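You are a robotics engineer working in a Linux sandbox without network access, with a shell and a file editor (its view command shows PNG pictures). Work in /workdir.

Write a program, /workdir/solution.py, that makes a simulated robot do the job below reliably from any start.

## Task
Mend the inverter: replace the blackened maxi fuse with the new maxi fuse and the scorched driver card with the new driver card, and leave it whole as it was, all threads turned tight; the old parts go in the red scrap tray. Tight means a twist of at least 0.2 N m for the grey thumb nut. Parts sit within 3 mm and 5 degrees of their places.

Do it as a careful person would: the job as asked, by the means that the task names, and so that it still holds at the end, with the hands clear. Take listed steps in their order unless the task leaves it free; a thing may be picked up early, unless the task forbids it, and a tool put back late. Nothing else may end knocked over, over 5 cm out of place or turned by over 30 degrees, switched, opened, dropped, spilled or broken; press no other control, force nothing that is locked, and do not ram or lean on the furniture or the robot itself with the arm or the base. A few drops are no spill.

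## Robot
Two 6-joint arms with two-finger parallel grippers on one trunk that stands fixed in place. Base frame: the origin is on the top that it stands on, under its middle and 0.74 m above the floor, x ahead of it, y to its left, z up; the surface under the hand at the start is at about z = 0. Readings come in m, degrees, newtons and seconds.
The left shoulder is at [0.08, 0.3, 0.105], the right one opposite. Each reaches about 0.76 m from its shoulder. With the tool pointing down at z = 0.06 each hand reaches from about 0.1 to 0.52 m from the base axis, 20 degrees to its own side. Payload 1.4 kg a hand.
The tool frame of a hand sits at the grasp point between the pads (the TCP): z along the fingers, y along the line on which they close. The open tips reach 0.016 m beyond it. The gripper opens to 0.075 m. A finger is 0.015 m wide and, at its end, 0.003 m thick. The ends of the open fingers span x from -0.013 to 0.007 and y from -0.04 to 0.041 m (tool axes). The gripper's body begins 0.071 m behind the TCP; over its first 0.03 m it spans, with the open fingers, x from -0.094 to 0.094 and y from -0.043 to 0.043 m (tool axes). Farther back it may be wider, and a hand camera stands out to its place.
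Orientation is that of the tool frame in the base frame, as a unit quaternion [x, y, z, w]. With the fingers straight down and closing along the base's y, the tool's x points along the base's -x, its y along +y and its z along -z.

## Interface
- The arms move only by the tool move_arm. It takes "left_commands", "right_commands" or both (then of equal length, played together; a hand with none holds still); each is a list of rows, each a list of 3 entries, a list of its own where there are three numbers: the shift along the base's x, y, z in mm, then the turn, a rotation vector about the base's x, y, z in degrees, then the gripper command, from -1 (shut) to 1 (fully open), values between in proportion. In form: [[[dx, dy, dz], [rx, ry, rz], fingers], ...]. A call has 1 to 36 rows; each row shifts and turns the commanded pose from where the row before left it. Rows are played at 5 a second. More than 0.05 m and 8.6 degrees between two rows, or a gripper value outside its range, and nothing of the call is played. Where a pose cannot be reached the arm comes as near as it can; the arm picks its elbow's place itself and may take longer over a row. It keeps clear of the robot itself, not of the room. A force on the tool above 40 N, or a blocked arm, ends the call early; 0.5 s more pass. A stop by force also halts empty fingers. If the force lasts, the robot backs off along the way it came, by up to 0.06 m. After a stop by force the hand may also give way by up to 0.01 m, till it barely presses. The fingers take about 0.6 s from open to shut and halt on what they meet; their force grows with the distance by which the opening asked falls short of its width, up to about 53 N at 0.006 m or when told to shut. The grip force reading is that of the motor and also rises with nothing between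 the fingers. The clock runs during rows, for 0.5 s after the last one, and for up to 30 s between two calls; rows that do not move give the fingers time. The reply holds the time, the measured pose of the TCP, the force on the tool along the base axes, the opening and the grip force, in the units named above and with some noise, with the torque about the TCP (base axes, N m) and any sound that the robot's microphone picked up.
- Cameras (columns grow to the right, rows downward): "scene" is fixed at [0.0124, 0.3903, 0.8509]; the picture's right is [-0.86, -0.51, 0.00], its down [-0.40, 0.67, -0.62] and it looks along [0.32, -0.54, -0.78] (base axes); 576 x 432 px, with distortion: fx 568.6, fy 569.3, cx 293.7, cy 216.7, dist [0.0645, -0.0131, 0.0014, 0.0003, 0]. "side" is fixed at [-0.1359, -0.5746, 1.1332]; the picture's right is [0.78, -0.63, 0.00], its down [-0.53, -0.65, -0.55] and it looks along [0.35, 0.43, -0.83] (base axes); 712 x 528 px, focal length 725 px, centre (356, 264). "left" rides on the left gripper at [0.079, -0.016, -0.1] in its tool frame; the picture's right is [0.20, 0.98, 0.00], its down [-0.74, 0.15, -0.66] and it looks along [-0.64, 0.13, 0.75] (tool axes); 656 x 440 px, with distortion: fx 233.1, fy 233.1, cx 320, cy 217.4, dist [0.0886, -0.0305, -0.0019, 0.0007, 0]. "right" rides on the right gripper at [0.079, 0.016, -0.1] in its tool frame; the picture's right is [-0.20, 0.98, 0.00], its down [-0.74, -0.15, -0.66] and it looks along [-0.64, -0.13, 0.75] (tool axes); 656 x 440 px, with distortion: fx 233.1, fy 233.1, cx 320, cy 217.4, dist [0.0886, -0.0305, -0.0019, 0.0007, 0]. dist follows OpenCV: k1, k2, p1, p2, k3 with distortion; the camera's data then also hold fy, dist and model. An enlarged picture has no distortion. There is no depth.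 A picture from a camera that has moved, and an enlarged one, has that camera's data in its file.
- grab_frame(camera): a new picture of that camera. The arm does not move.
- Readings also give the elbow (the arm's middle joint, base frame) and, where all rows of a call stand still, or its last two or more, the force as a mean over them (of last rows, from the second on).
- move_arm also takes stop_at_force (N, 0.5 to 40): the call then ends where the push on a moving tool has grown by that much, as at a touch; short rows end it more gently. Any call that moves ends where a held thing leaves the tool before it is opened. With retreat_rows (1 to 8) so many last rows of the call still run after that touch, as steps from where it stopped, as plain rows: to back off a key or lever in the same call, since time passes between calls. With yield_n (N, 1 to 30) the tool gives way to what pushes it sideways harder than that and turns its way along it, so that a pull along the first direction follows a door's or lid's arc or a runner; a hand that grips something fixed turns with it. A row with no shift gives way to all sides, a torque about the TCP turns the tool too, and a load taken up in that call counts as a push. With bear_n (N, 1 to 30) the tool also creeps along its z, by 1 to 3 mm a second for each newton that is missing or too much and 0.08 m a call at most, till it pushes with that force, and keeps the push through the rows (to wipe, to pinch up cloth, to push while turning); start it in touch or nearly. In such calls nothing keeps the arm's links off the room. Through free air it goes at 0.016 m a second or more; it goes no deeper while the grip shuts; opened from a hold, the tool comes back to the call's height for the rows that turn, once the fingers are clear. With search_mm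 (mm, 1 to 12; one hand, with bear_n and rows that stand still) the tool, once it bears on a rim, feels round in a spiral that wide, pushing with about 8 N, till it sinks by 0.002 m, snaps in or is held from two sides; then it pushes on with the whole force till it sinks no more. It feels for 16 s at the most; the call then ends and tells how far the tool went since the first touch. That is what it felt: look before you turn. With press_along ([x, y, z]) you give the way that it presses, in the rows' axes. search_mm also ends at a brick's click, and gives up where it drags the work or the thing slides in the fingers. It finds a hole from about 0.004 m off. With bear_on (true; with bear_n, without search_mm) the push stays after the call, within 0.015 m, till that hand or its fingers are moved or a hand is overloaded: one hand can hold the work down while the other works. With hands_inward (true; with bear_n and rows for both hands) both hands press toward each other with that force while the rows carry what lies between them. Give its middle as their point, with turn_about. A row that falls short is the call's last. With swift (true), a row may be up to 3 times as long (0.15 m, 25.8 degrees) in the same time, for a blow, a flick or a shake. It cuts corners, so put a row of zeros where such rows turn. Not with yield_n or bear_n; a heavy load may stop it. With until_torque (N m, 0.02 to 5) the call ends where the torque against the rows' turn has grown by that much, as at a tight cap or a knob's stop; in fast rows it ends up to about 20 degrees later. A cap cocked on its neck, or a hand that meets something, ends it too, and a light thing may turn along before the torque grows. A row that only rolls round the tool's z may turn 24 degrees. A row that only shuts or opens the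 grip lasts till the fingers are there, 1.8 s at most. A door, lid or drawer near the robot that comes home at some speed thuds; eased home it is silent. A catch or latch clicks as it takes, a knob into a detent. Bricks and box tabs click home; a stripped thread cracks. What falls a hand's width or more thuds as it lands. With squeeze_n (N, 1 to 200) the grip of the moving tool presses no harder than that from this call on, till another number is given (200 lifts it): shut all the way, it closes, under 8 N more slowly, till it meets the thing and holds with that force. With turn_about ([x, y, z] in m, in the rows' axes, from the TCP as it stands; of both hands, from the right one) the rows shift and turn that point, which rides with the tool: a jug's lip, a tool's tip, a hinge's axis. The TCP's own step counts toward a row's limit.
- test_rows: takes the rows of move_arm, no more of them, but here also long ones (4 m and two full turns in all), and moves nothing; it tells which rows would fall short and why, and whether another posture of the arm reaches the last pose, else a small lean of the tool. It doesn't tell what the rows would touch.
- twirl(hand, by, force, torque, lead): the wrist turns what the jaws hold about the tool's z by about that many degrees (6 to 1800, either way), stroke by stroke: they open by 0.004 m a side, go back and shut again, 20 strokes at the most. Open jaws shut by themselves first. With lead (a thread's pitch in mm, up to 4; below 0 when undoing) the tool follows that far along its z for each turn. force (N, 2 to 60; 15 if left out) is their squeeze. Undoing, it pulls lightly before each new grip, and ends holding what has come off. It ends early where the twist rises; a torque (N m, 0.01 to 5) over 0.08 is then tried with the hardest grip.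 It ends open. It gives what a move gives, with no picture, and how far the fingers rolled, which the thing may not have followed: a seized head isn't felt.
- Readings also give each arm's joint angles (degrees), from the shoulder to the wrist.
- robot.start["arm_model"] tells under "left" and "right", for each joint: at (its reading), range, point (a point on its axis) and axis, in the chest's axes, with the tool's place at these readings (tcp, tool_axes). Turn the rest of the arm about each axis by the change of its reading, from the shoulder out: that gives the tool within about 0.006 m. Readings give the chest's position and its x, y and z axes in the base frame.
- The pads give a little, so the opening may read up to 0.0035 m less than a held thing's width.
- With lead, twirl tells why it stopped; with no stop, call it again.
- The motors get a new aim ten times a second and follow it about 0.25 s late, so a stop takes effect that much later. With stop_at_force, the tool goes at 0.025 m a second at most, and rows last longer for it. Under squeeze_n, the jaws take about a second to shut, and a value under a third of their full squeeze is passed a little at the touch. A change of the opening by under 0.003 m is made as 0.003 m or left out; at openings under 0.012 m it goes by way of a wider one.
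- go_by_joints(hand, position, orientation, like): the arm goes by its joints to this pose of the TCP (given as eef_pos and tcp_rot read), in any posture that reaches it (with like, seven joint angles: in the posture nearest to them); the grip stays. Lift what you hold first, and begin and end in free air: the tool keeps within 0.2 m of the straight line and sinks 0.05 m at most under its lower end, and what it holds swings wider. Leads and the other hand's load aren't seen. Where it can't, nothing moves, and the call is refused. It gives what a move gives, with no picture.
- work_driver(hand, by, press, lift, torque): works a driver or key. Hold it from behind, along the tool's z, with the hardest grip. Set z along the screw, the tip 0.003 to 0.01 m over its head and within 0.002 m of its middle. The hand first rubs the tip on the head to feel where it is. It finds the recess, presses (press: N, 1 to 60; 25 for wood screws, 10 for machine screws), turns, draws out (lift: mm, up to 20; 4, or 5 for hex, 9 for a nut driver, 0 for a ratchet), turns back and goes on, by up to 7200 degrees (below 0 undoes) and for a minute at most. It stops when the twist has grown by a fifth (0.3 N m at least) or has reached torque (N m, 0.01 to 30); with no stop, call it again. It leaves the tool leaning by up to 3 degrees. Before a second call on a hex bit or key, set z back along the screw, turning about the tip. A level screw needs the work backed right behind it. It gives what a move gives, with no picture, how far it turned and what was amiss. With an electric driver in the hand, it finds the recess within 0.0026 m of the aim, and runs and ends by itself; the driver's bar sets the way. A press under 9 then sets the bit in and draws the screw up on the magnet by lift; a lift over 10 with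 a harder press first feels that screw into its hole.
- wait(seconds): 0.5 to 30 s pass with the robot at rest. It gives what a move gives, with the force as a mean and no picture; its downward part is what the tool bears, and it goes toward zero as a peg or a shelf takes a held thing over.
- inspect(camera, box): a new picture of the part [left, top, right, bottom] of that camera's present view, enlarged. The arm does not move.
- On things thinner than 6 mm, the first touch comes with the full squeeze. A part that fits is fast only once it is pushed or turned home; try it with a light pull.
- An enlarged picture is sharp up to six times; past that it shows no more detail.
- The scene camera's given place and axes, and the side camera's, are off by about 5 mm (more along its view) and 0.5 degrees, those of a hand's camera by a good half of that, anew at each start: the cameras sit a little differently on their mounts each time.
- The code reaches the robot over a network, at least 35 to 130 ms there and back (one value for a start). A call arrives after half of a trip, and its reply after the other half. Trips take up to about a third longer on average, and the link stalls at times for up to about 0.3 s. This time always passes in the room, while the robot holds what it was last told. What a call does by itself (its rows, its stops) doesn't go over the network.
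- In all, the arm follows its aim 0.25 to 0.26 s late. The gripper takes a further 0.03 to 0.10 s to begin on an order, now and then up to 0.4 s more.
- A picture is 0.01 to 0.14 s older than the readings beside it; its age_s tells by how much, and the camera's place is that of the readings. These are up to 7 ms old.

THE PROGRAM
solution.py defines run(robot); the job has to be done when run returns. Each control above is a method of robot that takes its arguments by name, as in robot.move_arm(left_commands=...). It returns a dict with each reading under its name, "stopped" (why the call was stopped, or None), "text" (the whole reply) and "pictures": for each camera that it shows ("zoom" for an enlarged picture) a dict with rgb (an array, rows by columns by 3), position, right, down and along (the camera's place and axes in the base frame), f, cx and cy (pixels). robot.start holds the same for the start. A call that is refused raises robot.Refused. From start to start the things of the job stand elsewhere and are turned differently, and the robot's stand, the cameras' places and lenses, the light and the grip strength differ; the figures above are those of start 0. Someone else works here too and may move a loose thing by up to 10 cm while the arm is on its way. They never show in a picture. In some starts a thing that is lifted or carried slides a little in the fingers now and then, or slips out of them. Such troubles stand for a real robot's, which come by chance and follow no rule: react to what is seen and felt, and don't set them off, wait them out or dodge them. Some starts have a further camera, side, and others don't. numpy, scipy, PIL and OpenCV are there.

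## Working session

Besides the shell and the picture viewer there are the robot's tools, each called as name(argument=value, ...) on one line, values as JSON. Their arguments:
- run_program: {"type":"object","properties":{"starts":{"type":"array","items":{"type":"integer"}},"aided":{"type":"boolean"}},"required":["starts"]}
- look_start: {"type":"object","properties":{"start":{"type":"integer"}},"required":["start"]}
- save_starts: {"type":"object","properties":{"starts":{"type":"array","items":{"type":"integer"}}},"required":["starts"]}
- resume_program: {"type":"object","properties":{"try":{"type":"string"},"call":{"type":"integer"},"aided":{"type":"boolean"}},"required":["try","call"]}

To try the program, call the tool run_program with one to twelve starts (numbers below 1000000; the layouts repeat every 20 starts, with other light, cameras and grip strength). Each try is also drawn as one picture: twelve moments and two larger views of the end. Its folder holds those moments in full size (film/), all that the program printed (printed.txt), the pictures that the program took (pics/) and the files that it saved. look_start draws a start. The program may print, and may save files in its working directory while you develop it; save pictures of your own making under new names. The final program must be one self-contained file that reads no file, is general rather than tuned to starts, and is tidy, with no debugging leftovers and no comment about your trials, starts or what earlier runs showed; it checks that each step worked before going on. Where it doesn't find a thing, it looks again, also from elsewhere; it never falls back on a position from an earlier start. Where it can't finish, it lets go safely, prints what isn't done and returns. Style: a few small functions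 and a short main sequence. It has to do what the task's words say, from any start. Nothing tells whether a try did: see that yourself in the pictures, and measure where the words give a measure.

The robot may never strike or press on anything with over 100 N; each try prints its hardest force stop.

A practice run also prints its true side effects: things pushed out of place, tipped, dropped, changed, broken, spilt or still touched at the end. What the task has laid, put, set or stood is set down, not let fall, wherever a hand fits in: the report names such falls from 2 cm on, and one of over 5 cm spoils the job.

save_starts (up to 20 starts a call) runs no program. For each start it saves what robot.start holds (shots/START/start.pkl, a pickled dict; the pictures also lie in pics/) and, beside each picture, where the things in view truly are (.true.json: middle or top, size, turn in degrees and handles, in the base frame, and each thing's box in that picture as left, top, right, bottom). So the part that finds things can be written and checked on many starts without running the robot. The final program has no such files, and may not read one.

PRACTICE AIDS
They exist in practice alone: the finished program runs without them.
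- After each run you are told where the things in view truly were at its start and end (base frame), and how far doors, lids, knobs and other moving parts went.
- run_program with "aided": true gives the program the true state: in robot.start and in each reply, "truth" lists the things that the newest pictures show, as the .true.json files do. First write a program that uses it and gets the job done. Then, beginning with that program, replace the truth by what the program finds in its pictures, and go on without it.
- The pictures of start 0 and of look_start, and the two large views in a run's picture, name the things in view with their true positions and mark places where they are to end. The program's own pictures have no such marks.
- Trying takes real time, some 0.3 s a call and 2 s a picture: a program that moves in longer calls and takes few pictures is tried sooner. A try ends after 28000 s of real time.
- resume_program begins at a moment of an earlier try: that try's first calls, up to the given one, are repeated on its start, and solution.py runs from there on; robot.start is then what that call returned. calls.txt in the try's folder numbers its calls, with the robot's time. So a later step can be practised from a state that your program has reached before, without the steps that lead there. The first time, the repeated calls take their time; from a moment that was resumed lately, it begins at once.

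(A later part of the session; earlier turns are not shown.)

```bash
cd /workdir && sed -n 420,885p dev/job.py
```

```text
        carry(hand, pose(top, turn(Z * hand.bearing(top))), 20)
        grip = shifted(on_knob(0 * Z, 0), -(on_knob(0 * Z, 0) @ hand.held)[:3, 3])
        above = pose(top + offset + 8 * Z, turn(Z * last)) @ grip
        hand.swing(shifted(above, 6 * Z))
        hand.locate()
        hand.glide(above, 4)
        hand.settle(above, .6, 1)
        hand.glide(shifted(above, -9 * Z), 2)
        hand.push(-4 * Z)
        hand.follow(stroke(hand, top + offset, last, first, grip), -4 * Z)
        hand.let_up()
        if not comes_free(hand):
            hand.load, nut.frame = None, pose(top - Z)
            return
    set_down(hand, nut_place(hand, hand))
    nut.lost = nut.upset = True
    raise Failed('a nut does not take its thread')


def nip_up(hand, nut, top, yaw):
    """Turn a nut on by small steps, with the hardest grip; whether it is tight."""
    grip_knob(hand, nut, 20)
    twists = []
    for step in range(10):
        hand.follow(stroke(hand, top, yaw - 2.5 * step, yaw - 2.5 * (step + 1)))
        show(hand, f'twist {hand.torque[2]:.2f}')
        twists.append(hand.torque[2])
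        if step > 2 and not .2 < twists[-1] < .62:
            break
    hand.let_up()
    hand.jaws(44)
    return max(twists) > .44 and twists[-1] > .28


def tighten(hand, nut):
    """Run a nut down with a grip that slips once it seats, and then turn it tight."""
    top, seats = np.r_[nut.seat[:2, 3], nut.frame[2, 3]], False
    first, last = headings(hand, top)
    if hand.place[2] > top[2] + 20:
        round_nut(hand, top, last)
    else:
        wind_back(hand, top, last)
    for _ in range(24):
        if seats and nip_up(hand, nut, top, last):
            hand.rise(SAFE)
            return
        grip_knob(hand, nut, 23)
        top[2] = max(top[2] - (last - first) / 360, nut.seat[2, 3])
        hand.follow(stroke(hand, top, last - 10 * seats, first), swift=True)
        show(hand, f'twist {hand.torque[2]:.2f}')
        nut.frame, seats = pose(top), hand.torque[2] > .17 or top[2] == nut.seat[2, 3]
        wind_back(hand, top, last)
    raise Failed('a nut does not come tight')


def screw_on(hands, nut):
    hand = nearest(hands, nut.seat[:3, 3])
    if hand.load or nut.lost or not nut.over_seat:
        find(hand, nut)
        if nut.over_seat:
            take(hand, nut, by_knob)
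        else:
            pick_up(hand, nut, by_knob, ready_to_turn, nut_place)
        if not nut.over_seat or comes_free(hand):
            start_thread(hand, nut)
        release(hand, 19)
    tighten(hand, nut)
    if nut.frame[2, 3] > nut.seat[2, 3] + 2:
        unscrew(hand, nut)
        raise Failed('a nut has jammed before it was down')

# ---------------------------------------------------------------- the cover and the guard


def by_handle(hand, thing):
    """Ways to grip the cover or the guard so that it reaches its parking place; the cheapest reach its seat too."""
    width, depth = (16, 0) if thing is COVER else (13.5, 7.5)
    for yaw, pitch in itertools.product((-90, 90), range(-20, 41, 5)):
        grip, cost = tool(Z * depth, yaw, pitch), abs(pitch - 12) / 10
        frames = descent(hand, thing.frame @ grip) + descent(hand, pose(PARKING[thing]) @ grip)
        high = shifted(thing.seat, 68 * Z) @ grip
        lean = norm(untwist(inv(high) @ hand.eased(high)))
        yield cost + lean / 2, width + 20, frames + [thing.seat @ grip, hand.eased(high)], width
        yield cost + 12, width + 20, frames, width


def above(hand, frame, height):
    """The tool's pose that has the middle of the load's underside at a height over where it is at a pose."""
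    target, underside = hand.eased(shifted(frame, Z * height) @ inv(hand.held)), 2 * hand.load.middle
    return shifted(target, apply(frame, underside) + Z * height - apply(target @ hand.held, underside))


def lift(hand, thing):
    if hand.load is not thing:
        take(hand, thing, by_handle)
        hand.locate()
        see(hand, thing, [2, 2, 2, 1, 1, 1], 2)
        hand.glide(above(hand, thing.frame, 68 if thing is COVER else 45), 5)


def lift_off(hand, thing):
    lift(hand, thing)
    set_down(hand, pose(PARKING[thing]))


def put_back(hand, thing):
    lift(hand, thing)
    if hand.room(thing.seat @ inv(hand.held)) < 0:
        lift_off(hand, thing)
        lift(hand, thing)
    height = 66 if thing is COVER else 22
    carry(hand, thing.seat, height)
    hand.settle(above(hand, thing.seat, height), 1, .7)
    for offset in TRIES:
        hand.glide(shifted(thing.seat, Z * 13) @ inv(hand.held), 5)
        hand.locate()
        see(hand, thing, [2, 2, 2, 1, 1, 1], 2)
        target = shifted(thing.seat, offset) @ inv(hand.held)
        hand.settle(shifted(target, Z * 13), .5, .5)
        hand.glide(shifted(target, -2 * Z), 2)
        hand.push(-5 * Z)
        show(hand, f'on {untwist(inv(thing.seat) @ thing.frame)}')
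        if thing.frame[2, 3] < thing.seat[2, 3] + 2.5:
            hand.let_up()
            release(hand)
            hand.rise(SAFE + 10)
            return
    raise Failed(f'the {thing.name} does not go on')

# ---------------------------------------------------------------- the old parts


def upright(hand, pitch):
    """The tool's pose on the faces of a standing part, in the part's frame."""
    return tool(-6 * Z, 90 * hand.side, pitch) @ pose(-8 * Z)


def from_own_side(hand, grip, opening):
    """Bring the open fingers round something in the chassis, keeping to the hand's own side of it."""
    hand.opening(opening)
    hand.travel(tool((grip[0, 3], grip[1, 3] - 70 * hand.side, SAFE), 90 * hand.side, 8))
    hand.locate()
    hand.glide(shifted(grip, Z * (SAFE - 15 - grip[2, 3])))
    hand.locate()
    come_down(hand, grip, 32)
    hand.settle(grip, 1.2, 2)


def hold_down(hand, keep_off):
    """Grip the stud on the hand's own side, and press the chassis against the board and its stops."""
    stud = np.array((-51, -86 * hand.side, 73))
    holds = [(abs(pitch - 45) / 10, 26, [tool(stud, 90 * hand.side, pitch) @ pose(-8 * Z)]) for pitch in range(25, 61, 5)]
    opening, (grip,) = hand.choose(holds, obstacles(*PILLARS) + keep_off, 25)
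    from_own_side(hand, grip, opening)
    hand.jaws(0)
    if not 2 < hand.width < 12:
        raise Failed('the fingers have missed the stud')


def pull_out(hand, part):
    """Pull a part from its socket while the other hand holds the chassis."""
    holder, opening, part.frame = hand.other, part.size[0] + 15, part.seat
    grip = part.seat @ upright(hand, 12 if part is OLD_FUSE else 40)
    way = Z + (apply(grip, -TOOL) - grip[:3, 3]) / norm(TOOL)
    way, links = way / way[2], hand.joints(grip)
    sprung = hand.true(links + hand.strain(links, 23 * way))
    withdraw(hand)
    hold_down(holder, hand.solids(grip, opening) + hand.solids(sprung, opening))
    from_own_side(hand, grip, opening)
    close_on(hand, part, part.size[0] - .4)
    holder.push(np.array((0, 17 * holder.side, -20)))
    for force in range(19, 36, 4):
        hand.push(force * way)
        if part.frame[2, 3] > part.seat[2, 3] + 12 and abs(hand.force[2]) < 10:
            break
    else:
        hand.relax()
        release(hand)
        part.frame = part.seat
    holder.relax()
    holder.jaws(26)
    hand.rise(105)
    holder.glide(holder.true() @ pose(-40 * Z))
    withdraw(holder)
    if not hand.load:
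        raise Failed(f'the {part.name} does not come out')


def tray_places(hand):
    """Ways to lay the load in the tray; the cheapest leave it lying low, beside what is there already."""
    part = hand.load
    for along, turned, pitch, lean in itertools.product((-26, 26), range(-90, 91, 30), (10, 30, 50), (0, -30, 30)):
        spot = apply(TRAY.frame, along * X)
        frame = hand.eased(tool((*spot[:2], 45), hand.bearing(spot) + turned, pitch) @ pose(rotation=turn(X * lean))) @ hand.held
        frame = shifted(frame, np.r_[(spot - apply(frame, part.middle))[:2], 12 - part.lowest(frame)])
        taken = any(norm((other.place - spot)[:2]) < 25 for other in (OLD_FUSE, OLD_CARD) if other is not part)
        grip = frame @ inv(hand.held)
        yield apply(frame, part.middle)[2] / 3 + abs(turned) / 90 + 5 * taken, hand.width + 18, descent(hand, grip), frame


def over_tray(hand):
    """Hover over the tray; whether it is still in its place."""
    TRAY.lost = TRAY.lost or not (hover(hand, TRAY.place) and see(hand, TRAY, [6, 6, 3, 1, 1, 6]))
    return not TRAY.lost


def discard(hand):
    part = hand.load
    if not over_tray(hand):
        find(hand, TRAY)
    withdraw(hand.other)
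    walls = [Solid(apply(TRAY.frame, block(*half, 0, -25) + side * np.array(middle)))
             for half, middle in (((3, 45), (63, 0, 0)), ((65, 3), (0, 43, 0))) for side in (-1, 1)]
    set_down(hand, hand.choose(tray_places(hand), obstacles(TRAY, OLD_FUSE, OLD_CARD) + walls)[-1])
    part.frame = part.laid((*part.place[:2], 12 + part.height), 0, part.tilts[0])
    part.lost = not over_tray(hand)
    picture = hand.zoom(TRAY.place, 85)
    floor = apply(TRAY.frame, np.stack(np.broadcast_arrays(np.arange(-58, 59)[:, None], np.arange(-38, 39), -12), -1))
    covered = sample(np.float32(~TRAY.colour(picture)), picture.project(floor))[norm(floor - part.place, axis=2) < 45].sum()
    show(hand, f'covered {covered:.0f}')
    if part.lost or covered < .35 * part.size[1] * part.size[2]:
        part.lost = True
        raise Failed(f'the {part.name} is not in the tray')


def scrap(hand, part):
    find(hand, TRAY)
    find(hand, part)
    if part.seated:
        pull_out(hand, part)
    if hand.load or hand.other.load or TRAY.distance(np.r_[part.place[:2], 20]) > -3:
        discard(take_somehow(hand, part, pinches))

# ---------------------------------------------------------------- the new parts


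def pinches(hand, part, lie=None):
    """Ways to pinch a lying part. The cheapest take its width and leave its top ahead and free, as it is handed over."""
    lie, width = part.frame if lie is None else lie, part.size[1]

    def way(spot, sunk, yaw, pitch):
        return descent(hand, tool(apply(lie, spot) - sunk * Z, heading(lie[:3, 2]) + yaw, pitch) @ pose((-3.5, 0, -16)))

    spots, length, sunk = ((17, 12, 6), 33.5, 3.5) if part in (FUSE, OLD_FUSE) else ((7,), 9, 1)
    for yaw, (rank, down), pitch in itertools.product((0, 180), enumerate(spots), (35, 26, 15, 0, -12, -22)):
        cost = (35 - pitch) / 15 if yaw == rank == 0 and pitch > 20 else 2 + abs(pitch) / 50
        frames = way(-down * Z, 3.5, yaw, pitch)
        for play in (14, 9):
            yield cost + rank / 2 + (14 - play) / 8, width + play, frames, width - .4
    for yaw, aside, pitch in itertools.product((90, -90, 70, -70, 110, -110), (-8.3, 8.3), (20, 0, -15, -30)):
        yield 4 + abs(abs(yaw) - 90) / 10 + abs(pitch) / 50, length + 14, way((0, aside, -length / 2), sunk, yaw, pitch), length


def by_faces(giver):
    """Grips on the faces of a pinched part, in the part's frame, each with its gap to the fingers that pinch it."""
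    part, pinching = giver.load, [Solid(points) for points in giver.fingers(giver.true())]
    for pitch, aside in itertools.product(range(12, 37, 6), (0, -1.5, -3)):
        grip = shifted(upright(giver.other, pitch), (0, (30 - pitch) / 5 + aside, 2.5))
        edges = np.vstack([Solid(points).wires(2)[:, :3] for points in giver.fingers(part.frame @ grip, part.size[0] + 18)])
        yield grip, pitch, min(solid.distance(edges).min() for solid in pinching)


def ready_to_pass(hand):
    """Whether the pinched part's top points ahead and leaves the other hand's fingers room."""
    if hand.load is FUSE and hand.held[2, 0] > 0:
        hand.held = hand.held @ pose(rotation=turn(Z * 180))
        hand.bring_load()
    return hand.held[0, 2] < -.75 and any(gap > 1.5 for *_, gap in by_faces(hand))


def part_place(hand, taker):
    """A pose to lay the held part down at, from which the taker can pinch it the right way."""
    part, options, good = hand.load, [], 0
    tilt = min(part.tilts + [-tilt for tilt in part.tilts], key=lambda tilt: abs(np.sin(np.radians(tilt)) + part.frame[2, 0]))
    for x, y in sorted(itertools.product(range(-110, 141, 25), range(-210, 181, 30)), key=norm):
        spot = apply(hand.base, (220 + x, y - 160, 0))
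        spot[2] = ground(spot) + part.height
        if good < 12 and abs(spot[0] + 122) > 35 and min(thing.distance(spot) for thing in obstacles(part, *ROOM)) > 38:
            for turned in range(-105, 106, 15):
                lie = part.laid(spot, taker.bearing(spot) + turned + 180 * (tilt < 0), tilt)
                frames = descent(hand, shifted(lie @ inv(hand.held), 3 * Z))
                if min(map(hand.room, frames)) > 3 and hand.clearance(frames[0], hand.width + 18, obstacles(part)) > 0:
                    merit = taker.best(itertools.islice(pinches(taker, part, lie), 0, 4, 2), obstacles(part), 6)[1]
                    good += merit > 4
                    cramped = max(0, 210 - norm((spot - taker.placed[:3, 3])[:2])) / 25
                    cost = norm([x, y]) / 100 + abs(turned) / 100 + cramped - max(merit, -3)
                    options.append((cost, hand.width + 18, frames, lie))
    return hand.choose(options, obstacles(part), 7)[-1]


def hand_over(giver, taker):
    """Pass a part from a pinch by its width to a grip by its faces."""
    part = giver.load
    pitch = 30 + np.degrees(np.arcsin(giver.held[2, 2]))
    meetings = [(out / 10, 50, [giver.eased(giver.base @ tool((175 + out, -50 - aside, 120), 100, pitch))])
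                for out, aside in ((0, 0), (25, 10), (50, 25), (70, 40))]
    giver.travel(giver.choose(meetings, obstacles(part), 15)[1][0])
    see(giver, part, [3, 1, 3, 1, 6, 1], 4)
    opening = part.size[0] + 18
    options = [(pitch / 12 - min(gap, 5), opening, [part.frame @ shifted(grip, back * Z) for back in (0, 60)], grip)
               for grip, pitch, gap in by_faces(giver)]
    grip = taker.choose(options, obstacles(part))[-1]
    taker.opening(opening)
    taker.travel(part.frame @ shifted(grip, 60 * Z), 170)
    for back, spread, tries in ((60, 10, 30), (26, 4, 10), (16, 2, 4), (0, 2, 4)):
        taker.glide(part.frame @ shifted(grip, back * Z), max(4, back / 4))
        if not see(taker, part, [spread] * 3 + [spread / 5] * 3, tries):
            raise Failed(f'the {part.name} is not seen in the other hand')
        if back < 20:
            taker.settle(part.frame @ shifted(grip, back * Z), 1, 1.5)
    close_on(taker, part, part.size[0] - .4)
    release(giver)
    giver.glide(giver.true() @ pose(-50 * Z))
    withdraw(giver)
    see(taker, part, [3, 4, 4, 4, 3, 3], 24)


def over_socket(hand, part, offset):
    """Bring the held part's tip onto the mouth of its socket."""
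    socket = SOCKETS[part]
    depth = socket.seat[2, 3] - part.lowest(part.seat)
    hand.glide(shifted(part.seat, Z * (depth + 7)) @ inv(hand.held), 5)
    socket.frame = socket.seat
    see(hand, socket, [2, 2, .4, .3, .3, 1], 0)
    hand.dip(shifted(socket.frame @ inv(socket.seat) @ part.seat, (*offset, depth - 1)) @ inv(hand.held), 7)


def press_in(hand, part):
    """Press the held part down, harder and harder while it sinks into its socket; whether it has snapped in."""
    for force in (6, 11, 16, 21, 26, 30):
        hand.push(-force * Z)
        show(hand, f'in {untwist(inv(part.seat) @ part.frame)} {truth(hand.robot, part.name[4:])}')
        snapped = 'snap' in hand.reply['text']
        if snapped or force > 6 and part.lowest(part.frame) > SOCKETS[part].frame[2, 3] - 2.5:
            break
    if snapped:
        hand.push(-20 * Z)
    hand.let_up()
    return snapped


def plug(hand, part):
    """Push the held part home in its socket, and try it with a light pull."""
    carry(hand, part.seat, 30)
    for offset in 2 * ((-.4, .6), (-.4, 1.6), (-.4, -.4), (-1.2, .8), (.4, .8)):
        over_socket(hand, part, offset)
        show(hand, f'at {untwist(inv(SOCKETS[part].frame @ inv(SOCKETS[part].seat) @ part.seat) @ part.frame)} {truth(hand.robot, part.name[4:])}')
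        snapped = press_in(hand, part)
        see(hand, part, [2, 2, 2, 2, 1, 1])
        ray = apply(part.frame, -30 * Z) - (hand.true() @ hand.mount)[:3, 3]
        sunk = SOCKETS[part].frame[2, 3] - part.lowest(part.frame)
        if abs(sunk) < 3 and not snapped:
            hand.held = inv(hand.true()) @ shifted(part.frame, ray * sunk / ray[2])
        elif not comes_free(hand):
            if not snapped:
                press_in(hand, part)
            release(hand, 10)
            part.frame = part.seat
            hand.rise(SAFE)
            return
    raise Failed(f'the {part.name} does not go in')


def fit_new(left, right, part):
    if left.load is not part or abs(left.held[1, 0]) < .8:
        pick_up(right, part, pinches, ready_to_pass, part_place)
        hand_over(right, left)
    plug(left, part)

# ---------------------------------------------------------------- the start


def get_ready(hands):
    """Find the board, and calibrate each hand's camera and joints on it."""
    board, count = better(*map(find_board, fixed_pictures(hands[0].robot)))
    if count < 80:
        raise Failed('the board is not to be seen')
    for hand in hands:
        hand.placed = inv(board) @ hand.foot
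    for hand, y in zip(hands, (260, -470)):
        for x, yaw in ((-20, 0), (30, 30), (-50, -30), (60, -30)):
            hand.travel(tool((x, y, 135), yaw))
            if hand.calibrate():
                break
        hand.opening(75)
        for x, yaw in ((0, 10), (40, 30), (60, -20)):
            hand.swing(tool((x, -240 * hand.side, 150), yaw * hand.side))
            hand.balance()
            if hand.locate():
                break
        else:
            raise Failed(f'the {hand.name} camera does not show the board')


def survey(hand):
    for thing in (TRAY, FUSE, CARD):
        find(hand, thing)


def recover(hand):
    """Bring a hand back into free air after a step has failed."""
    hand.relax()
    if not hand.load and hand.squeeze > 5:
        hand.jaws(hand.width + 14)
    hand.rise(SAFE)


def attempt(hands, step, *arguments):
    """Do a step, and again from where things stand if it fails; whether it worked."""
    for _ in range(8):
        try:
            step(*arguments)
            return True
        except Failed as trouble:
            print(f'Trouble: {trouble}.')
            for hand in sorted(hands, key=lambda hand: -hand.place[2]):
                with contextlib.suppress(Failed):
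                    recover(hand)
    return False


def plan(left, right):
    for thing in (TRAY, FUSE, CARD):
        thing.frame, thing.lost = pose((-60, -220, -99)), True
    return [('find the board', get_ready, (left, right)),
            ('look round', survey, right),
            *[('take a nut off', take_off, (left, right), nut) for nut in NUTS],
            ('take the cover off', lift_off, left, COVER),
            ('take the guard off', lift_off, left, GUARD),
            ('scrap the old fuse', scrap, left, OLD_FUSE),
            ('fit the new fuse', fit_new, left, right, FUSE),
            ('scrap the old card', scrap, right, OLD_CARD),
            ('fit the new card', fit_new, left, right, CARD),
            ('put the guard back', put_back, left, GUARD),
            ('put the cover back', put_back, left, COVER),
            *[('screw a nut on', screw_on, (left, right), nut) for nut in NUTS]]


def spare_places(hand):
    """Ways to lay the load, as it is held, on a free part of the table."""
    thing = hand.load
    for x, y, turned in itertools.product(range(-260, 170, 40), range(-440, 441, 40), (-90, 0, 90)):
        spot = np.array((x, y, 30.))
        frame = tool(spot, hand.bearing(spot) + turned, 15) @ hand.held
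        frame = shifted(frame, Z * (ground(spot) - thing.lowest(frame)))
        if min(other.distance(apply(frame, thing.middle)) for other in obstacles(thing, *ROOM)) > norm(thing.size) / 2:
            yield norm(spot - hand.place) / 100, hand.width + 18, descent(hand, frame @ inv(hand.held)), frame


def finish(hand):
    """Lay down what a hand still holds, and park it."""
    with contextlib.suppress(Failed):
        if hand.load:
            set_down(hand, hand.choose(spare_places(hand), obstacles(hand.load))[-1])
        withdraw(hand)


def run(robot):
    left, right = Hand(robot, 'left'), Hand(robot, 'right')
    left.other, right.other = right, left
    steps = plan(left, right)
    while steps and attempt((left, right), *steps[0][1:]):
        steps.pop(0)
    finish(left)
    finish(right)
    print('Not done: ' + ', '.join(step[0] for step in steps) + '.' if steps else 'The inverter is mended.')
```

```bash
cd /workdir && cat dev/things.py
```

```text
# ---------------------------------------------------------------- the things


class Thing:
    """A loose thing. Its frame is at the middle of its top, and has the inverter's axes where it belongs.

    body lists the blocks that have its colour, trim the other blocks, and marks the wires of what is drawn on it.
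    It comes to rest with one of its tilts about y, as a rule the first.
    A knurled thing departs from its blocks by that many mm, and is told by the outline of its colour alone.
    """

    def __init__(self, name, colour, seat, tilts, step, body, trim=(), marks=(), knurl=0.):
        self.name, self.colour, self.seat, self.tilts, self.knurl = name, colour, pose(seat), tilts, knurl
        self.lost = self.upset = False
        self.body, self.trim = [Solid(points) for points in body], [Solid(points) for points in trim]
        wires = [solid.wires(step) for solid in self.body + self.trim] + [np.c_[mark, 0 * mark] for mark in marks]
        self.wires = np.vstack(wires)
        self.coloured = np.arange(len(self.wires)) < sum(map(len, wires[:len(body)]))
        self.size, self.middle = np.ptp(self.wires[:, :3], axis=0), Z * np.vstack(body)[:, 2].min() / 2
        self.frame = self.seat

    @property
    def place(self):
        return apply(self.frame, self.middle)

    @property
    def seated(self):
        return self.over_seat and slant(self.frame) < 15 and self.frame[2, 3] < self.seat[2, 3] + 12

    @property
    def over_seat(self):
        return norm((self.place - self.seat[:3, 3])[:2]) < 8

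    @property
    def height(self):
        """How high its middle lies over the ground, as a rule."""
        return -self.lowest(self.laid(0 * Z, 0, self.tilts[0]))

    def left_at(self, frame):
        """Take note that it has been let go at a pose."""
        self.frame = frame

    def seen_at(self, frame, eye, spread):
        """Take note that a picture shows it at a pose, which was expected within some spread of the one it has."""
        self.frame = frame

    def lowest(self, frame):
        return apply(frame, self.wires[:, :3])[:, 2].min()

    def distance(self, points):
        return np.min([solid.distance(apply(inv(self.frame), points)) for solid in self.body + self.trim], 0)

    def silhouette(self, picture, view, solids=None):
        shape = np.zeros(picture.rgb.shape[:2], np.float32)
        for solid in self.body if solids is None else solids:
            cv2.fillConvexPoly(shape, cv2.convexHull(np.int32(16 * picture.pixels(apply(view, solid.points)))), 1, shift=4)
        return shape

    def visible(self, eye, screens):
        """Which wires show as edges from a point."""
        points, one, other = self.wires[:, :3], self.wires[:, 6:9], self.wires[:, 9:]
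        facing = np.c_[((eye - points) * one).sum(1), ((eye - points) * other).sum(1)] >= 0
        shown = np.where((one * other).sum(1) < .75, facing.any(1), facing[:, 0] != facing[:, 1])
        for solid in (*self.body, *self.trim, *screens):
            shown[shown] = ~solid.hides(points[shown], eye)
        return shown

    def match(self, picture, frame, spread, starts, screens=()):
        """Fit the wires to a picture from several starting poses; returns the best pose and how well it agrees."""
        view, smooth = inv(picture.frame) @ frame, np.log(blur(picture.rgb, 1) + 30)
        colour = blur(self.colour(picture).astype(np.float32), 1)
        in_the_open = 1 - cv2.dilate(self.silhouette(picture, view, screens), np.ones((15, 15)))
        noise = max(1, self.knurl * picture.focal[0] / view[2, 3])

        def edges(view, reach):
            shown = self.visible(inv(view)[:3, 3], screens)
            pixels, normals, seen = outline(picture, view, self.wires[shown])
            offsets = np.arange(-reach, reach + .1, .5)
            across = pixels[:, None] + normals[:, None] * offsets[:, None]
            if reach > 10 or self.knurl:
                inner = sample(self.silhouette(picture, view), pixels[:, None] + normals[:, None] * [[-2], [2]])
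                side = (inner[:, 1] - inner[:, 0]).round() * self.coloured[shown]
                profile, seen = np.gradient(sample(colour, across), axis=1) * side[:, None], seen & (side != 0)
            else:
                profile = 2 * np.minimum(norm(np.gradient(sample(smooth, across), axis=1), axis=2), 1)
            (offset, strong), edges.total = peaks(profile, offsets, .06), seen.sum()
            good = seen & strong
            return self.wires[shown][good, :3], (pixels + normals * offset[:, None])[good], normals[good]

        def attempt(start, reaches):
            change, _, count = fit(picture, view, np.diag(np.square(spread)), edges, np.maximum(reaches, round(3 * noise)), noise,
                                   untwist(inv(frame) @ start))
            shape = self.silhouette(picture, view @ twist(change))
            around = cv2.dilate(shape, np.ones((31, 31))) - cv2.dilate(shape, None)
            stray = (colour * in_the_open * around).sum() / (shape.sum() + 1)
            fill = ((colour * in_the_open * shape).sum() + 30) / ((in_the_open * shape).sum() + 30)
            agreement = count / max(edges.total, 20) * (fill if self.knurl else min(1, 4 * fill))
            return agreement - .003 * ((change / spread) ** 2).sum(), stray, frame @ twist(change)

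        score, stray, found = max((attempt(start, reaches) for start in starts for reaches in ((24, 12, 6, 4, 3), (8, 6, 4, 3))),
                                  key=lambda entry: entry[0] - 2 * entry[1])
        return found, score - min(2 * stray, .25)

    def track(self, picture, frame, spread, fingers=(), tries=10):
        """The pose at which the thing is seen near an expected one, and how well the picture agrees."""
        screens, starts = [Solid(apply(inv(frame), points)) for points in fingers], [frame]
        hidden = self.silhouette(picture, inv(picture.frame) @ frame, screens)
        colour = np.pad(((self.colour(picture) - np.float32(.3)) * (1 - hidden))[::2, ::2], 100)
        for change in np.random.default_rng(0).uniform(-1.5, 1.5, (tries, 6)) * spread:
            away = apply(frame, self.middle) - picture.frame[:3, 3]
            deeper = away * (frame[:3, :3] @ change[:3] @ away) / (away @ away)
            start = shifted(frame @ twist(change * [0, 0, 0, 1, 1, 1]), deeper)
            view = inv(picture.frame) @ start
            shape = blur(self.silhouette(picture, view), 3)[::2, ::2]
            shift = 2 * np.array(cv2.minMaxLoc(cv2.matchTemplate(colour, shape, cv2.TM_CCORR))[3]) - 200
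            starts.append(shifted(start, picture.frame[:3, :2] @ (shift * apply(view, self.middle)[2] / picture.focal)))
        return self.match(picture, frame, np.array(spread), starts, screens)

    def laid(self, place, yaw, tilt):
        return pose(place, turn(Z * yaw) @ turn(Y * tilt)) @ pose(-self.middle)

    def resting(self, picture, pixel, tilt):
        """Where the thing's middle is if it shows at a pixel and rests, with a tilt, on the cover or else on the ground."""
        height = -self.lowest(self.laid(0 * Z, 0, tilt))
        place = picture.on_level(pixel, COVER.frame[2, 3] - 24 + height)[0]
        if self is not COVER and COVER.distance(place - height * Z) < 1:
            return place
        return picture.on_level(pixel, ground(picture.on_level(pixel, height + 4)[0]) + height)[0]

    def grounded(self, picture, frame, tilt):
        """A pose moved along the line of sight till the thing rests on something."""
        middle = apply(frame, self.middle)
        return shifted(frame, self.resting(picture, picture.project(middle), tilt) - middle)

    def lying(self, picture, near, screens=()):
        """The pose at which the thing rests under the patch of its colour near a place, and how well that agrees."""
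        covered = self.silhouette(picture, inv(picture.frame), [Solid(points) for points in screens])
        _, labels, stats, centres = cv2.connectedComponentsWithStats(np.uint8(self.colour(picture) * (covered == 0)))
        if len(stats) < 2:
            return self.frame, 0
        area = self.silhouette(picture, inv(picture.frame) @ self.laid(near, 0, self.tilts[0])).sum() + 1
        off = norm(centres[1:] - picture.project(near), axis=1) / area ** .5
        best = 1 + (abs(np.log(stats[1:, 4] / area)) + off / 2).argmin()
        patch, found = labels == best, []
        for tilt in self.tilts:
            middle = self.resting(picture, centres[best], tilt)
            for first in (0, 180) if tilt else (-90,):
                frame = min((self.laid(middle, yaw, tilt) for yaw in range(first, first + 180, 6)),
                            key=lambda frame: abs(self.silhouette(picture, inv(picture.frame) @ frame) - patch).sum())
                spread = [6, 8, 8, 8, 4, 4] if tilt else [15, 15, 6, 3, 3, 6]
                found.append((*self.track(picture, frame, spread, screens, 3 if tilt else 8), tilt))
        frame, score, tilt = max(found, key=lambda entry: entry[1])
        return self.grounded(picture, frame, tilt) if norm(self.size) < 100 else frame, score


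class Nut(Thing):
    """A thumb nut. Once upset, its brass hub tells whether it lies on its head, and its plain top whether it leans."""

    LEAN = 46

    def __init__(self, stud):
        super().__init__('nut', self.metal, (*stud, 97), [0], 1, [prism(12.6, 0, -10)], [prism(7.3, -9, -17)], knurl=.6)

    def metal(self, picture):
        red, green, blue = blur(picture.rgb, 1).transpose(2, 0, 1) + 1
        mask = (red > .82 * blue) & (red < 1.1 * blue + 7) & (red > .85 * green)
        if self.upset:
            mask |= tinted(picture, (25, 60), .1) & (cv2.dilate(brass(picture), np.ones((9, 9))) > 0)
        return solid_parts(picture, mask, .018)

    def left_at(self, frame):
        place = apply(frame, self.middle)
        self.lost = self.upset = slant(frame) > 14
        self.frame = frame if self.upset else self.laid(np.r_[place[:2], ground(place) + self.height], 0, 0)

    def seen_at(self, frame, eye, spread):
        """Its outline tells its direction well, its distance poorly and its lean not at all."""
        place, axes = apply(frame, self.middle), self.frame[:3, :3] * spread[:3]
        doubt, blurred = axes @ axes.T, 4 * (place - eye) / norm(place - eye)
        gain = doubt @ np.linalg.inv(doubt + np.outer(blurred, blurred) + np.eye(3) / 4)
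        self.frame = shifted(self.frame, gain @ (place - self.place))

    def lying(self, picture, near, screens=()):
        frame, score = super().lying(picture, near, screens)
        if not self.upset or score < .2:
            return frame, score
        shape = self.silhouette(picture, inv(picture.frame) @ frame)
        on_head = (brass(picture) * shape).sum() > .13 * shape.sum()
        shades = np.log(blur(picture.rgb.sum(2), 1.5) + 30)
        top, found = np.vstack([circle(0 * Z, radius)[:, :3] for radius in (3, 5.5, 9, 10.5)]), []
        for yaw, tilt in [(0, 180)] if on_head else [(0, 0)] + [(yaw, self.LEAN) for yaw in range(0, 360, 15)]:
            start = self.grounded(picture, self.laid(apply(frame, self.middle), yaw, tilt), tilt)
            lie, score = self.track(picture, start, [3, 3, 3, 2, 2, 1], screens, 0)
            uneven = 0 if on_head else sample(shades, picture.project(apply(lie, top))[None]).std()
            found.append((score - 3 * min(uneven, .15) - .04 * (tilt == self.LEAN), self.grounded(picture, lie, tilt), score))
        return max(found, key=lambda entry: entry[0])[1:]


def ground(place):
    """Height of the board or the table under something that lies at a place."""
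    return float(np.interp(max(abs(place[0] - 50) - 165, abs(place[1]) - 385), [0, 20], [8, 0]))


def hue(low, high, least):
    return lambda picture: tinted(picture, (low, high), least)


def card_green(picture):
    """Both of the card's greens, or only that of its head where the inverter's own circuit board fills the view."""
    mask = tinted(picture, (95, 165), .33)
    return mask if mask.mean() < .2 else tinted(picture, (95, 134), .33)


def solid_parts(picture, mask, size):
    """A mask without its specks and threads; size is their greatest width as an angle."""
    width = 2 * int(picture.focal[0] * size / 2) + 1
    return cv2.morphologyEx(mask.astype(np.uint8), cv2.MORPH_OPEN, cv2.getStructuringElement(cv2.MORPH_ELLIPSE, (width, width)))


def brass(picture):
    return solid_parts(picture, tinted(picture, (32, 47), .35), .018)


def burnt(picture):
    red, green, blue = blur(picture.rgb, 1).transpose(2, 0, 1) + 1
    mask = (red > 1.15 * blue) & (green > .95 * blue) & (red > .9 * green) & (red < 1.8 * green) & (red + green < 230)
    return solid_parts(picture, mask, .009)


def prism(radius, top, bottom):
    return np.vstack([circle((0, 0, z), radius, 20)[:, :3] for z in (top, bottom)])


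def maxi_fuse(name, colour):
    return Thing(name, colour, (-23.5, 30, 54), [-90], 1, [block(4.48, 14.6, 0, -2), block(4.17, 14.24, -1, -21.45)],
                 [block(.4, 4.13, -21, -33.85) + y * Y for y in (-8.34, 8.34)],
                 [rectangle(-1.45, 1.45, y - 1.27, y + 1.27, .6, .6) for y in (-11.12, 11.12)])


def driver_card(name, colour):
    return Thing(name, colour, (-21.5, -24, 61), [-80, 80], 1, [block(6, 25, 0, -9, 1.8, .9), block(.85, 25, -8, -32)],
                 [block(.8, half, -31, -39.8) + y * Y for y, half in ((-13, 5), (7, 11))])


def socket(seat, x, y, slots):
    return Thing('socket', lambda picture: ~tinted(picture, (95, 185), .3), seat, [0], 1, [block(x, y, 0, 17 - seat[2])], [],
                 [rectangle(-half_x, half_x, middle - half_y, middle + half_y, 0, 1) for middle, half_x, half_y in slots])


STUDS = [(x, y) for y in (86, -86) for x in (-51, 51)]
PINS = [(0, -62), (0, 62)]
FUSE, OLD_FUSE = maxi_fuse('new fuse', hue(10, 40, .25)), maxi_fuse('old fuse', burnt)
CARD, OLD_CARD = driver_card('new card', card_green), driver_card('old card', burnt)
COVER = Thing('cover', hue(205, 240, .58), (0, 0, 104), [0], 3, [block(60, 95, -24, -74, 3)], [block(8, 43, 0, -10)],
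              [circle((*stud, -24), 3.5, 12) for stud in STUDS])
GUARD = Thing('guard', hue(20, 85, .11), (0, 0, 75), [0], 2, [block(44, 70, -9, -12, 6), block(7, 21, 0, -10, 3)], [],
              [circle((*pin, -9), 2.8, 12) for pin in PINS])
NUTS = [Nut(stud) for stud in STUDS]
TRAY = Thing('tray', hue(-15, 12, .5), (0, 0, -99), [0], 3, [block(65, 45, 0, -25, 12)])
SOCKETS = {FUSE: socket((-23.5, 30, 32.7), 8.15, 18.5, [(y, .75, 4.4) for y in (-8.3, 8.3)]),
           CARD: socket((-21.5, -24, 29), 4.5, 24, [(-13, 1.1, 5.35), (7, 1.1, 11.3)])}
THINGS = [FUSE, CARD, OLD_FUSE, OLD_CARD, COVER, GUARD, TRAY, *NUTS]
```

```bash
cd /workdir && sed -n 330,747p dev/core.py
```

```text
    def wires(self, step):
        """Points along the edges, each with the edge's direction and the normals of the faces beside it."""
        faces, normals, wires = self.hull.simplices, self.hull.equations[:, :3], []
        for one, others in enumerate(self.hull.neighbors):
            for other in others[(others > one) & (normals[others] @ normals[one] < .999)]:
                points = line(*self.points[np.intersect1d(faces[one], faces[other])], step)
                wires.append(np.c_[points, np.tile(np.r_[normals[one], normals[other]], (len(points), 1))])
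        return np.vstack(wires)


def block(x, y, top, bottom, radius=0., bevel=0.):
    """Points on an upright block with half sides x and y, its corners rounded and its rims bevelled."""
    return np.array([(a * (x - radius + (radius - inset) * np.cos(angle)), b * (y - radius + (radius - inset) * np.sin(angle)), z)
                     for z, inset in {(top, bevel), (top - bevel, 0), (bottom + bevel, 0), (bottom, bevel)}
                     for a in (-1, 1) for b in (-1, 1) for angle in np.linspace(0, np.pi / 2, 4 if radius else 1)])


def box(middle, half, top):
    return Solid(block(*half, top, -100) + (*middle[:2], 0))


class Rod:
    def __init__(self, ends, radius):
        (self.start, self.end), self.axis, self.radius = ends, ends[1] - ends[0], radius

    def distance(self, points):
        along = np.clip((points - self.start) @ self.axis / (self.axis @ self.axis), 0, 1)
        return norm(points - self.start - along[:, None] * self.axis, axis=1) - self.radius


def finger(width, side, levels):
    """Points on a finger at some levels along the tool's z."""
    points = []
    for z in levels:
        back, thick = np.interp(-z, [-16, 30, 45, 49], [4, 51, 74, 95]), np.interp(-z, [-16, 8, 55], [3, 6, 21])
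        points += [(x, side * (width / 2 + y), z) for x in np.linspace(-back, 7, 2 + int(back / 12)) for y in (0, thick)]
    return np.array(points)


@functools.lru_cache
def hand_shape(width):
    """Points on each finger, the body, the camera, its stalk and the motor, in the tool's frame."""
    def grid(*axes):
        return np.array(list(itertools.product(*axes)), float)

    return [*(finger(width, side, np.r_[16:-50:-8.125, -63]) for side in (-1, 1)),
            grid((-94, -69, -44, -18, 7), (-43, -22, 0, 22, 43), (-66, -88)), grid((66, 98), (-30, 0, 30), (-126, -94)),
            grid(range(-10, 70, 12), (-5, 5), (-120, -112)), grid((-90, -44, -14), (-30, 0, 30), range(-112, -240, -28))]

# ---------------------------------------------------------------- a hand


class Failed(Exception):
    """A step that did not work."""


class Hand:
    """One arm, moved by true poses in the inverter's frame.

    The motors' readings are mapped to true poses by a Kalman filter that each picture of the board updates. Its
    state is the joints' offsets, a twist at the foot, a twist at the tool, and a local twist that fades with travel.
    """
    SPREAD = np.r_[[2.5] * 6, 10, 10, 5, 1, 1, 1.5, 3, 3, 4, .5, .5, .5, 1.2, 1.2, 1.2, .25, .25, .25]

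    def __init__(self, robot, name):
        self.robot, self.name, self.side = robot, name, 1 if name == 'right' else -1
        self.foot = pose((60, -300 * self.side, 105))
        self.placed, self.other, self.load, self.held, self.span = self.foot, None, None, None, 0
        self.errors, self.doubt = np.zeros(24), np.diag(self.SPREAD ** 2)
        self.band, self.slack, self.grip, self.q = DEAD_BAND, np.zeros(6), 1., None
        self.aim, self.barred, self.gains = [], [], np.ones(3)
        self.read(robot.start)
        self.command = self.q
        self.lens = Picture(robot.start['pictures'][name])
        self.mount = inv(self.foot @ forward(self.side, self.q)) @ self.lens.frame

    def read(self, reply):
        self.reply = reply
        reading = pose(1000 * np.array(reply[self.name + '_eef_pos']),
                       Rotation.from_quat(reply[self.name + '_tcp_rot']).as_matrix())
        before, self.q = self.q, inverse(self.side, inv(self.foot) @ reading)
        self.width = 1000 * reply[self.name + '_width']
        self.force = np.array(reply[self.name + '_wrist_force'])
        self.torque = np.array(reply[self.name + '_ft_torque'])
        self.squeeze = reply[self.name + '_finger_force']
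        if before is not None:
            self.slack = np.clip(self.slack + self.q - before, -PLAY, PLAY)
            keep = np.r_[np.ones(18), np.full(6, np.exp(-norm(self.q - before) / 120))]
            self.errors = self.errors * keep
            self.band = DEAD_BAND + (self.band - DEAD_BAND) * keep[-1]
            self.doubt = self.doubt * np.outer(keep, keep) + np.diag((1 - keep ** 2) * self.SPREAD ** 2)
        self.bring_load()

    def bring_load(self):
        if self.load:
            self.load.frame = self.true() @ self.held

    def true(self, q=None, errors=None):
        q, errors = self.q if q is None else q, self.errors if errors is None else errors
        arm = forward(self.side, q - np.clip(self.slack + q - self.q, -PLAY, PLAY) + errors[:6])
        return self.placed @ twist(errors[6:12]) @ arm @ twist(errors[12:18] + errors[18:])

    def joints(self, frame):
        """Motor angles for a true pose, before the gears' play."""
        arm = inv(self.placed @ twist(self.errors[6:12])) @ frame @ inv(twist(self.errors[12:18] + self.errors[18:]))
        return inverse(self.side, arm) - self.errors[:6]

    @property
    def base(self):
        return self.placed @ inv(self.foot)

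    @property
    def place(self):
        return self.true()[:3, 3]

    # ---- moving

    def commands(self, path):
        """Commands that draw the joints along a path, each leading by the joint's play and dead band."""
        lead, slack, last, result = self.command - self.q, self.slack, self.q - self.slack, []
        for q in path:
            lead = np.clip(lead + 15 * (q - last), *self.band)
            slack = np.clip(slack + 3 * (q - last), -PLAY, PLAY)
            result.append(q + slack + lead)
            last = q
        return result

    def play(self, commands, rest=2, first=0, **options):
        """Send joint commands as rows of the tool's pose; returns why the arm stopped early, if it did."""
        still = [[0, 0, 0], [0, 0, 0], self.grip]
        rows, before, scale = [still] * first, forward(self.side, self.command), 3 if options.get('swift') else 1
        for self.command in np.clip(np.reshape(commands, (-1, 6)), LOW + .5, HIGH - .5):
            after = forward(self.side, self.command)
            shift, rotation = after[:3, 3] - before[:3, 3], angles(after[:3, :3] @ before[:3, :3].T)
            parts = int(max(norm(shift) / 48, norm(rotation) / 8.4) / scale) + 1
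            rows += [[(shift / parts).tolist(), (rotation / parts).tolist(), self.grip]] * parts
            before = after
        rows += [still] * rest
        for begin in range(0, len(rows), 36):
            self.read(self.robot.move_arm(**{self.name + '_commands': rows[begin:begin + 36]}, **options))
            stopped = self.reply['stopped'] or 'out of reach' in self.reply['text']
            slipped = self.load and self.width < self.span - 2.5
            if stopped or slipped:
                self.relax()
            if slipped:
                thing, self.load = self.load, None
                thing.lost = thing.upset = True
                raise Failed(f'the {thing.name} has slipped from the fingers')
            if stopped:
                return stopped

    def relax(self):
        """Make the arm's command the pose that it has."""
        q, reading = self.q, self.foot @ forward(self.side, self.q)
        try:
            self.read(self.robot.go_by_joints(hand=self.name, position=(reading[:3, 3] / 1000).tolist(),
                                              orientation=Rotation.from_matrix(reading[:3, :3]).as_quat().tolist()))
            self.command = q
        except self.robot.Refused:
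            if self.reply['stopped'] or 'out of reach' in self.reply['text']:
                self.command = q
            else:
                self.let_up()

    def levers(self, q):
        """How far the tool goes for a degree of each joint."""
        links = [self.true(q + unit)[:3, 3] - self.true(q - unit)[:3, 3] for unit in np.eye(6)]
        return np.array(links) / 2 / (1 - PLAY)[:, None]

    def strain(self, q, force):
        """How far the command has to lie beyond the joint angles q for the tool to push with a force."""
        return np.degrees(self.levers(q)) @ force / 1000 / STIFFNESS

    def follow(self, path, force=None, **options):
        """Follow a path of joint angles, bearing on something with a force if one is given."""
        strains = [0 if force is None else self.strain(q, force) for q in path]
        if self.play([command + strain for command, strain in zip(self.commands(path), strains)], **options):
            self.barred += self.aim
            raise Failed(f'the {self.name} arm was stopped on its way')

    def push(self, force, path=(), **options):
        """Follow a path, and then press with a force."""
        links = path[-1] if len(path) else self.q - self.slack
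        strain = self.strain(links, force)
        *commands, last = self.commands([*path, links + np.clip(strain, -.1, .1)])
        return self.play(commands + [last + strain], **options)

    def let_up(self):
        """Stop pressing."""
        self.play(self.q + self.band.mean(0), rest=1)

    def bearing(self, place):
        return heading(place - self.placed[:3, 3])

    def eased(self, frame):
        """A tool pose leaned outward as little as the ranges of the elbow and the wrist ask for."""
        across = turn(Z * self.bearing(frame[:3, 3])) @ Y
        for _ in range(12):
            q = self.joints(frame)
            excess = min(max((LOW[2] + 4 - q[2]) / 5, (q[3] - HIGH[3] + 3.5) / 2), 8)
            if excess < .1:
                break
            frame = pose(frame[:3, 3], turn(-across * excess) @ frame[:3, :3])
        return frame

    def room(self, frame):
        return margin(self.joints(frame))

    def shape(self, frame, width):
        """Points on the hand and on the wrist's motor, which stands out from it."""
        wrist = apply(frame, -TOOL)
        across = turn(Z * self.bearing(wrist)) @ Y
        out = np.cross(frame[:3, 2], across) / norm(np.cross(frame[:3, 2], across))
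        motor = np.array([(x, y, z) for x in (-25, 10, 45) for y in (-35, 0, 35) for z in (60, 100)])
        return np.vstack([apply(frame, np.vstack(hand_shape(width))), wrist + motor @ [np.cross(out, across), across, out]])

    def solids(self, frame, width):
        return [Solid(apply(frame, points)) for points in hand_shape(width)]

    def fingers(self, frame, width=None):
        return [apply(frame, finger(width or self.width, side, (16, 8, -8, -30, -45))) for side in (-1, 1)]

    def links(self, q):
        """The arm's column and upper arm, in the frame of its foot."""
        shoulder = pose(rotation=turn(Z * self.side * q[0])) @ pose(20 * X, turn(Y * q[1]))
        return Rod(np.array([-105 * Z, 10 * Z]), 45), Rod(apply(shoulder, [0 * Z, UPPER_ARM * Z]), 57)

    def clearance(self, frame, width, obstacles):
        """The gap between the arm at a pose and the obstacles or the robot itself, which keeps its distance unasked."""
        q, other = self.joints(frame), self.other
        elbow = apply(self.placed, self.links(q)[1].end + np.outer([-54, 54], Y))
        points, read = np.vstack([self.shape(frame, width), elbow]), apply(forward(self.side, q), np.vstack(hand_shape(75)))
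        trunk = [Rod(apply(self.base, [-40 * Z, 25 * Z]), 60), Rod(apply(self.base, [0 * Z, 75 * Z]), 46),
                 Rod(apply(self.base, [(0, 0, 90), (-170, 0, 600)]), 28)]
        return min(*(link.distance(read).min() for link in self.links(q)),
                   *(link.distance(apply(inv(other.placed), points)).min() for link in other.links(other.q)),
                   *(obstacle.distance(points).min() for obstacle in trunk + obstacles))

    def best(self, options, obstacles, enough=8.):
        """Of options (cost, opening, poses, ...), the one in reach with the most clearance for its cost, and its merit."""
        def price(option):
            return option[0] + 8 * sum(norm(untwist(inv(frame) @ option[2][0])) < 15 for frame in self.barred)

        merit, chosen = -np.inf, None
        for option in sorted(options, key=price):
            cost, width, frames = price(option), *option[1:3]
            if enough - cost > merit and min(map(self.room, frames)) > 3:
                gap = min(self.clearance(frame, width, obstacles) for frame in frames)
                if gap > 0 and min(gap, enough) - cost > merit:
                    merit, chosen = min(gap, enough) - cost, option
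        return chosen, merit

    def choose(self, options, obstacles, enough=8.):
        chosen, _ = self.best(options, obstacles, enough)
        if chosen is None:
            raise Failed(f'the {self.name} hand has no room')
        self.aim = [chosen[2][0]]
        return chosen[1:]

    def swing(self, frame, step=7.):
        """Travel through free air, joint by joint but without sinking on the way."""
        frame, start, height = self.eased(frame), self.q - self.slack, self.place[2]
        goal = np.clip(self.joints(frame), LOW + 2, HIGH - 2)
        count = int(max(abs(goal - start)[:5].max(), abs(goal - start)[5] / 2, norm(frame[:3, 3] - self.place) / 5) / step) + 1
        path = []
        for part in np.arange(1, count + 1) / count:
            between = self.true(start + part * (goal - start))
            between[2, 3] = max(between[2, 3], height + part * (frame[2, 3] - height))
            path.append(self.joints(self.eased(between)))
        self.follow(path[:-1] + [goal], swift=True)

    def glide(self, frame, step=10., **options):
        """Move in a straight line, by about step mm a row."""
        start = self.true()
        shift, rotation = frame[:3, 3] - start[:3, 3], angles(frame[:3, :3] @ start[:3, :3].T)
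        count = int(max(norm(shift), 2 * norm(rotation)) / step) + 1
        frames = [pose(start[:3, 3] + part * shift, turn(part * rotation) @ start[:3, :3])
                  for part in np.arange(1, count + 1) / count]
        self.follow([self.joints(self.eased(frame)) for frame in frames], **options)

    def rise(self, height, step=15.):
        if self.place[2] < height - 5:
            self.glide(shifted(self.true(), Z * (height - self.place[2])), step, rest=0)

    def travel(self, frame, height=SAFE):
        """Go up, over and down to a pose."""
        self.rise(height)
        self.swing(shifted(frame, Z * max(0, height - frame[2, 3])))
        if frame[2, 3] < height:
            self.glide(frame, 15)

    def settle(self, frame, within=.6, square=.7):
        """Come to rest at a pose in free air, learning on the way how far each joint trails its command."""
        frame = self.eased(frame)
        for _ in range(7):
            before, links, miss = self.q, self.q - self.slack, frame[:3, 3] - self.place
            if norm(angles(frame[:3, :3] @ self.true()[:3, :3].T)) > square:
                change = self.joints(frame) - links
            elif norm(miss) > within:
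                levers = self.levers(self.q)[:3]
                change = np.r_[np.linalg.solve(levers.T, miss), 0, 0, 0]
                change[:3] *= abs(change[:3]) * norm(levers, axis=1) > .25
            else:
                return True
            self.follow([links + change])
            lag = self.command - self.q + .1 * np.sign(change) * (abs(self.q - before) < .02)
            self.band = np.clip(np.where([change < -.02, change > .02], lag, self.band), DEAD_BAND - 1.2, DEAD_BAND + 1.2)
        return False

    def dip(self, frame, height):
        """Come down on a pose from a height, by the shoulder alone: the other joints' friction would lead the tool aside."""
        frame, shoulder = self.eased(frame), self.placed[:3, 3]
        angle = np.degrees(height / norm(frame[:3, 3] - shoulder))
        across = turn(Z * self.bearing(apply(frame, -TOOL))) @ Y
        self.settle(pose(shoulder, turn(-across * angle)) @ shifted(frame, -shoulder), .5, .8)
        self.follow([self.q - self.slack + (0, down, 0, 0, 0, 0) for down in np.linspace(0, angle, 5)[1:]])

    def opening(self, width):
        """Set the opening that the next rows ask for."""
        self.grip = float(np.clip(width / 37.5 - 1, -1, 1))

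    def jaws(self, width):
        self.opening(width)
        self.play([], rest=1)

    # ---- seeing

    def picture(self, box=None):
        reply = self.robot.grab_frame(camera=self.name) if box is None else self.robot.inspect(camera=self.name, box=box)
        picture = Picture(next(iter(reply['pictures'].values())), self.gains)
        picture.frame = self.true() @ self.mount
        return picture

    def zoom(self, point, radius):
        """An enlarged picture of what lies within radius of a point."""
        self.lens.frame = self.true() @ self.mount
        half = np.clip(radius * self.lens.focal[0] / apply(inv(self.lens.frame), point)[2], 36, 215)
        half = half * self.lens.size / self.lens.size[1]
        middle = np.clip(self.lens.project(point), half, self.lens.size - half)
        return self.picture([int(value) for value in np.r_[middle - half, middle + half]])

    def balance(self):
        """Take the camera's colour cast from the board."""
        picture = self.picture()
        colours = plan_view(picture, picture.rgb, np.arange(-100, 200, 6), np.arange(-370, 371, 6), 8)
        red, green, blue = colours.transpose(2, 0, 1)
        bare = (.45 * blue < red) & (red < 1.05 * blue) & (green > .7 * np.percentile(green[green > 0], 80))
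        self.gains = self.gains * white_balance(colours[bare], (.8, 1, 1.1))

    def learn(self, change, covariance, slopes):
        """Take in a tool twist that a picture gave."""
        spread = slopes @ self.doubt @ slopes.T
        gain = self.doubt @ slopes.T @ np.linalg.inv(spread)
        wanted = self.true() @ twist(change)
        for _ in range(3):
            self.errors = self.errors + gain @ untwist(inv(self.true()) @ wanted)
        self.doubt = self.doubt - gain @ (spread - covariance) @ gain.T
        self.bring_load()

    def slopes(self):
        back = inv(self.true())
        return np.stack([untwist(back @ self.true(errors=self.errors + .01 * unit)) for unit in np.eye(24)], 1) / .01

    def locate(self):
        """Find the hand's true pose from the board's lines; whether enough of them are in view."""
        picture, slopes = self.picture(), self.slopes()
        lines, spread = painted_lines(picture), slopes @ self.doubt @ slopes.T
        starts = [np.eye(4)] + (likely_turns(picture, lines, 8) if spread[3:, 3:].trace() > 2 else [])
        fits = []
        for start in starts:
            frame = picture.frame @ start @ inv(self.mount)
            change, covariance, count = fit(picture, inv(self.mount), spread, match_board(picture, lines, inv(frame)),
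                                            (8, 5, 3, 2))
            fits.append((count, frame @ inv(twist(change)), covariance))
        self.count, frame, covariance = max(fits, key=lambda entry: entry[0])
        self.surprise = untwist(inv(self.true()) @ frame)
        if self.count > 80:
            self.learn(self.surprise, covariance, slopes)
        return self.count > 80

    def fingertips(self):
        """Rays from the camera to the two fingertips."""
        picture = self.picture([232, 140, 408, 258])
        bright, found = blur(picture.rgb, .8).max(2), []
        for side in (-1, 1):
            x, y = picture.pixels(apply(inv(self.mount), [5, side * (self.width / 2 + 1), 16])).astype(int)
            left, top = max(x - 45, 0), max(y - 45, 0)
            patch = bright[top:y + 45, left:x + 45]
            dark = patch < .6 * np.percentile(patch, 4) + .4 * min(np.percentile(patch[:15], 20), 2.5 * np.percentile(patch, 4))
            dark = cv2.morphologyEx(dark.astype(np.uint8), cv2.MORPH_OPEN, cv2.getStructuringElement(cv2.MORPH_ELLIPSE, (5, 5)))
            _, labels, stats, _ = cv2.connectedComponentsWithStats(dark)
            rows, columns = np.nonzero(labels == 1 + stats[1:, 4].argmax())
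            widths = np.bincount(rows)
            share = np.clip(150 - np.cumsum(widths) + widths, 0, widths) / np.maximum(widths, 1)
            found.append([np.average(columns, weights=share[rows]) + left, np.average(rows, weights=share[rows]) + top])
        return picture.rays(np.array(found))[:, :2]

    def calibrate(self):
        """Find where the camera sits on the hand, from its view of the fingertips over the bare board."""
        views = []
        for width in (75, 50, 25):
            self.jaws(width)
            views.append((self.width, self.fingertips()))

        def mount(five):
            return pose(self.mount[:3, 3] + five[:3], turn([five[3], 0, five[4]]) @ self.mount[:3, :3])

        def misses(five):
            tips = np.array([apply(inv(mount(five)), APEX + np.outer([-1, 1], Y) * (width / 2 + 1.57)) for width, _ in views])
            return np.r_[140 * (tips[..., :2] / tips[..., 2:] - [rays for _, rays in views]).ravel(), .03 * five[3:]]

        result = least_squares(misses, np.zeros(5))
        self.cal = np.r_[result.x, abs(result.fun).max()]
        if abs(result.fun).max() > .4:
            return False
        self.mount = mount(result.x)
        return True
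```

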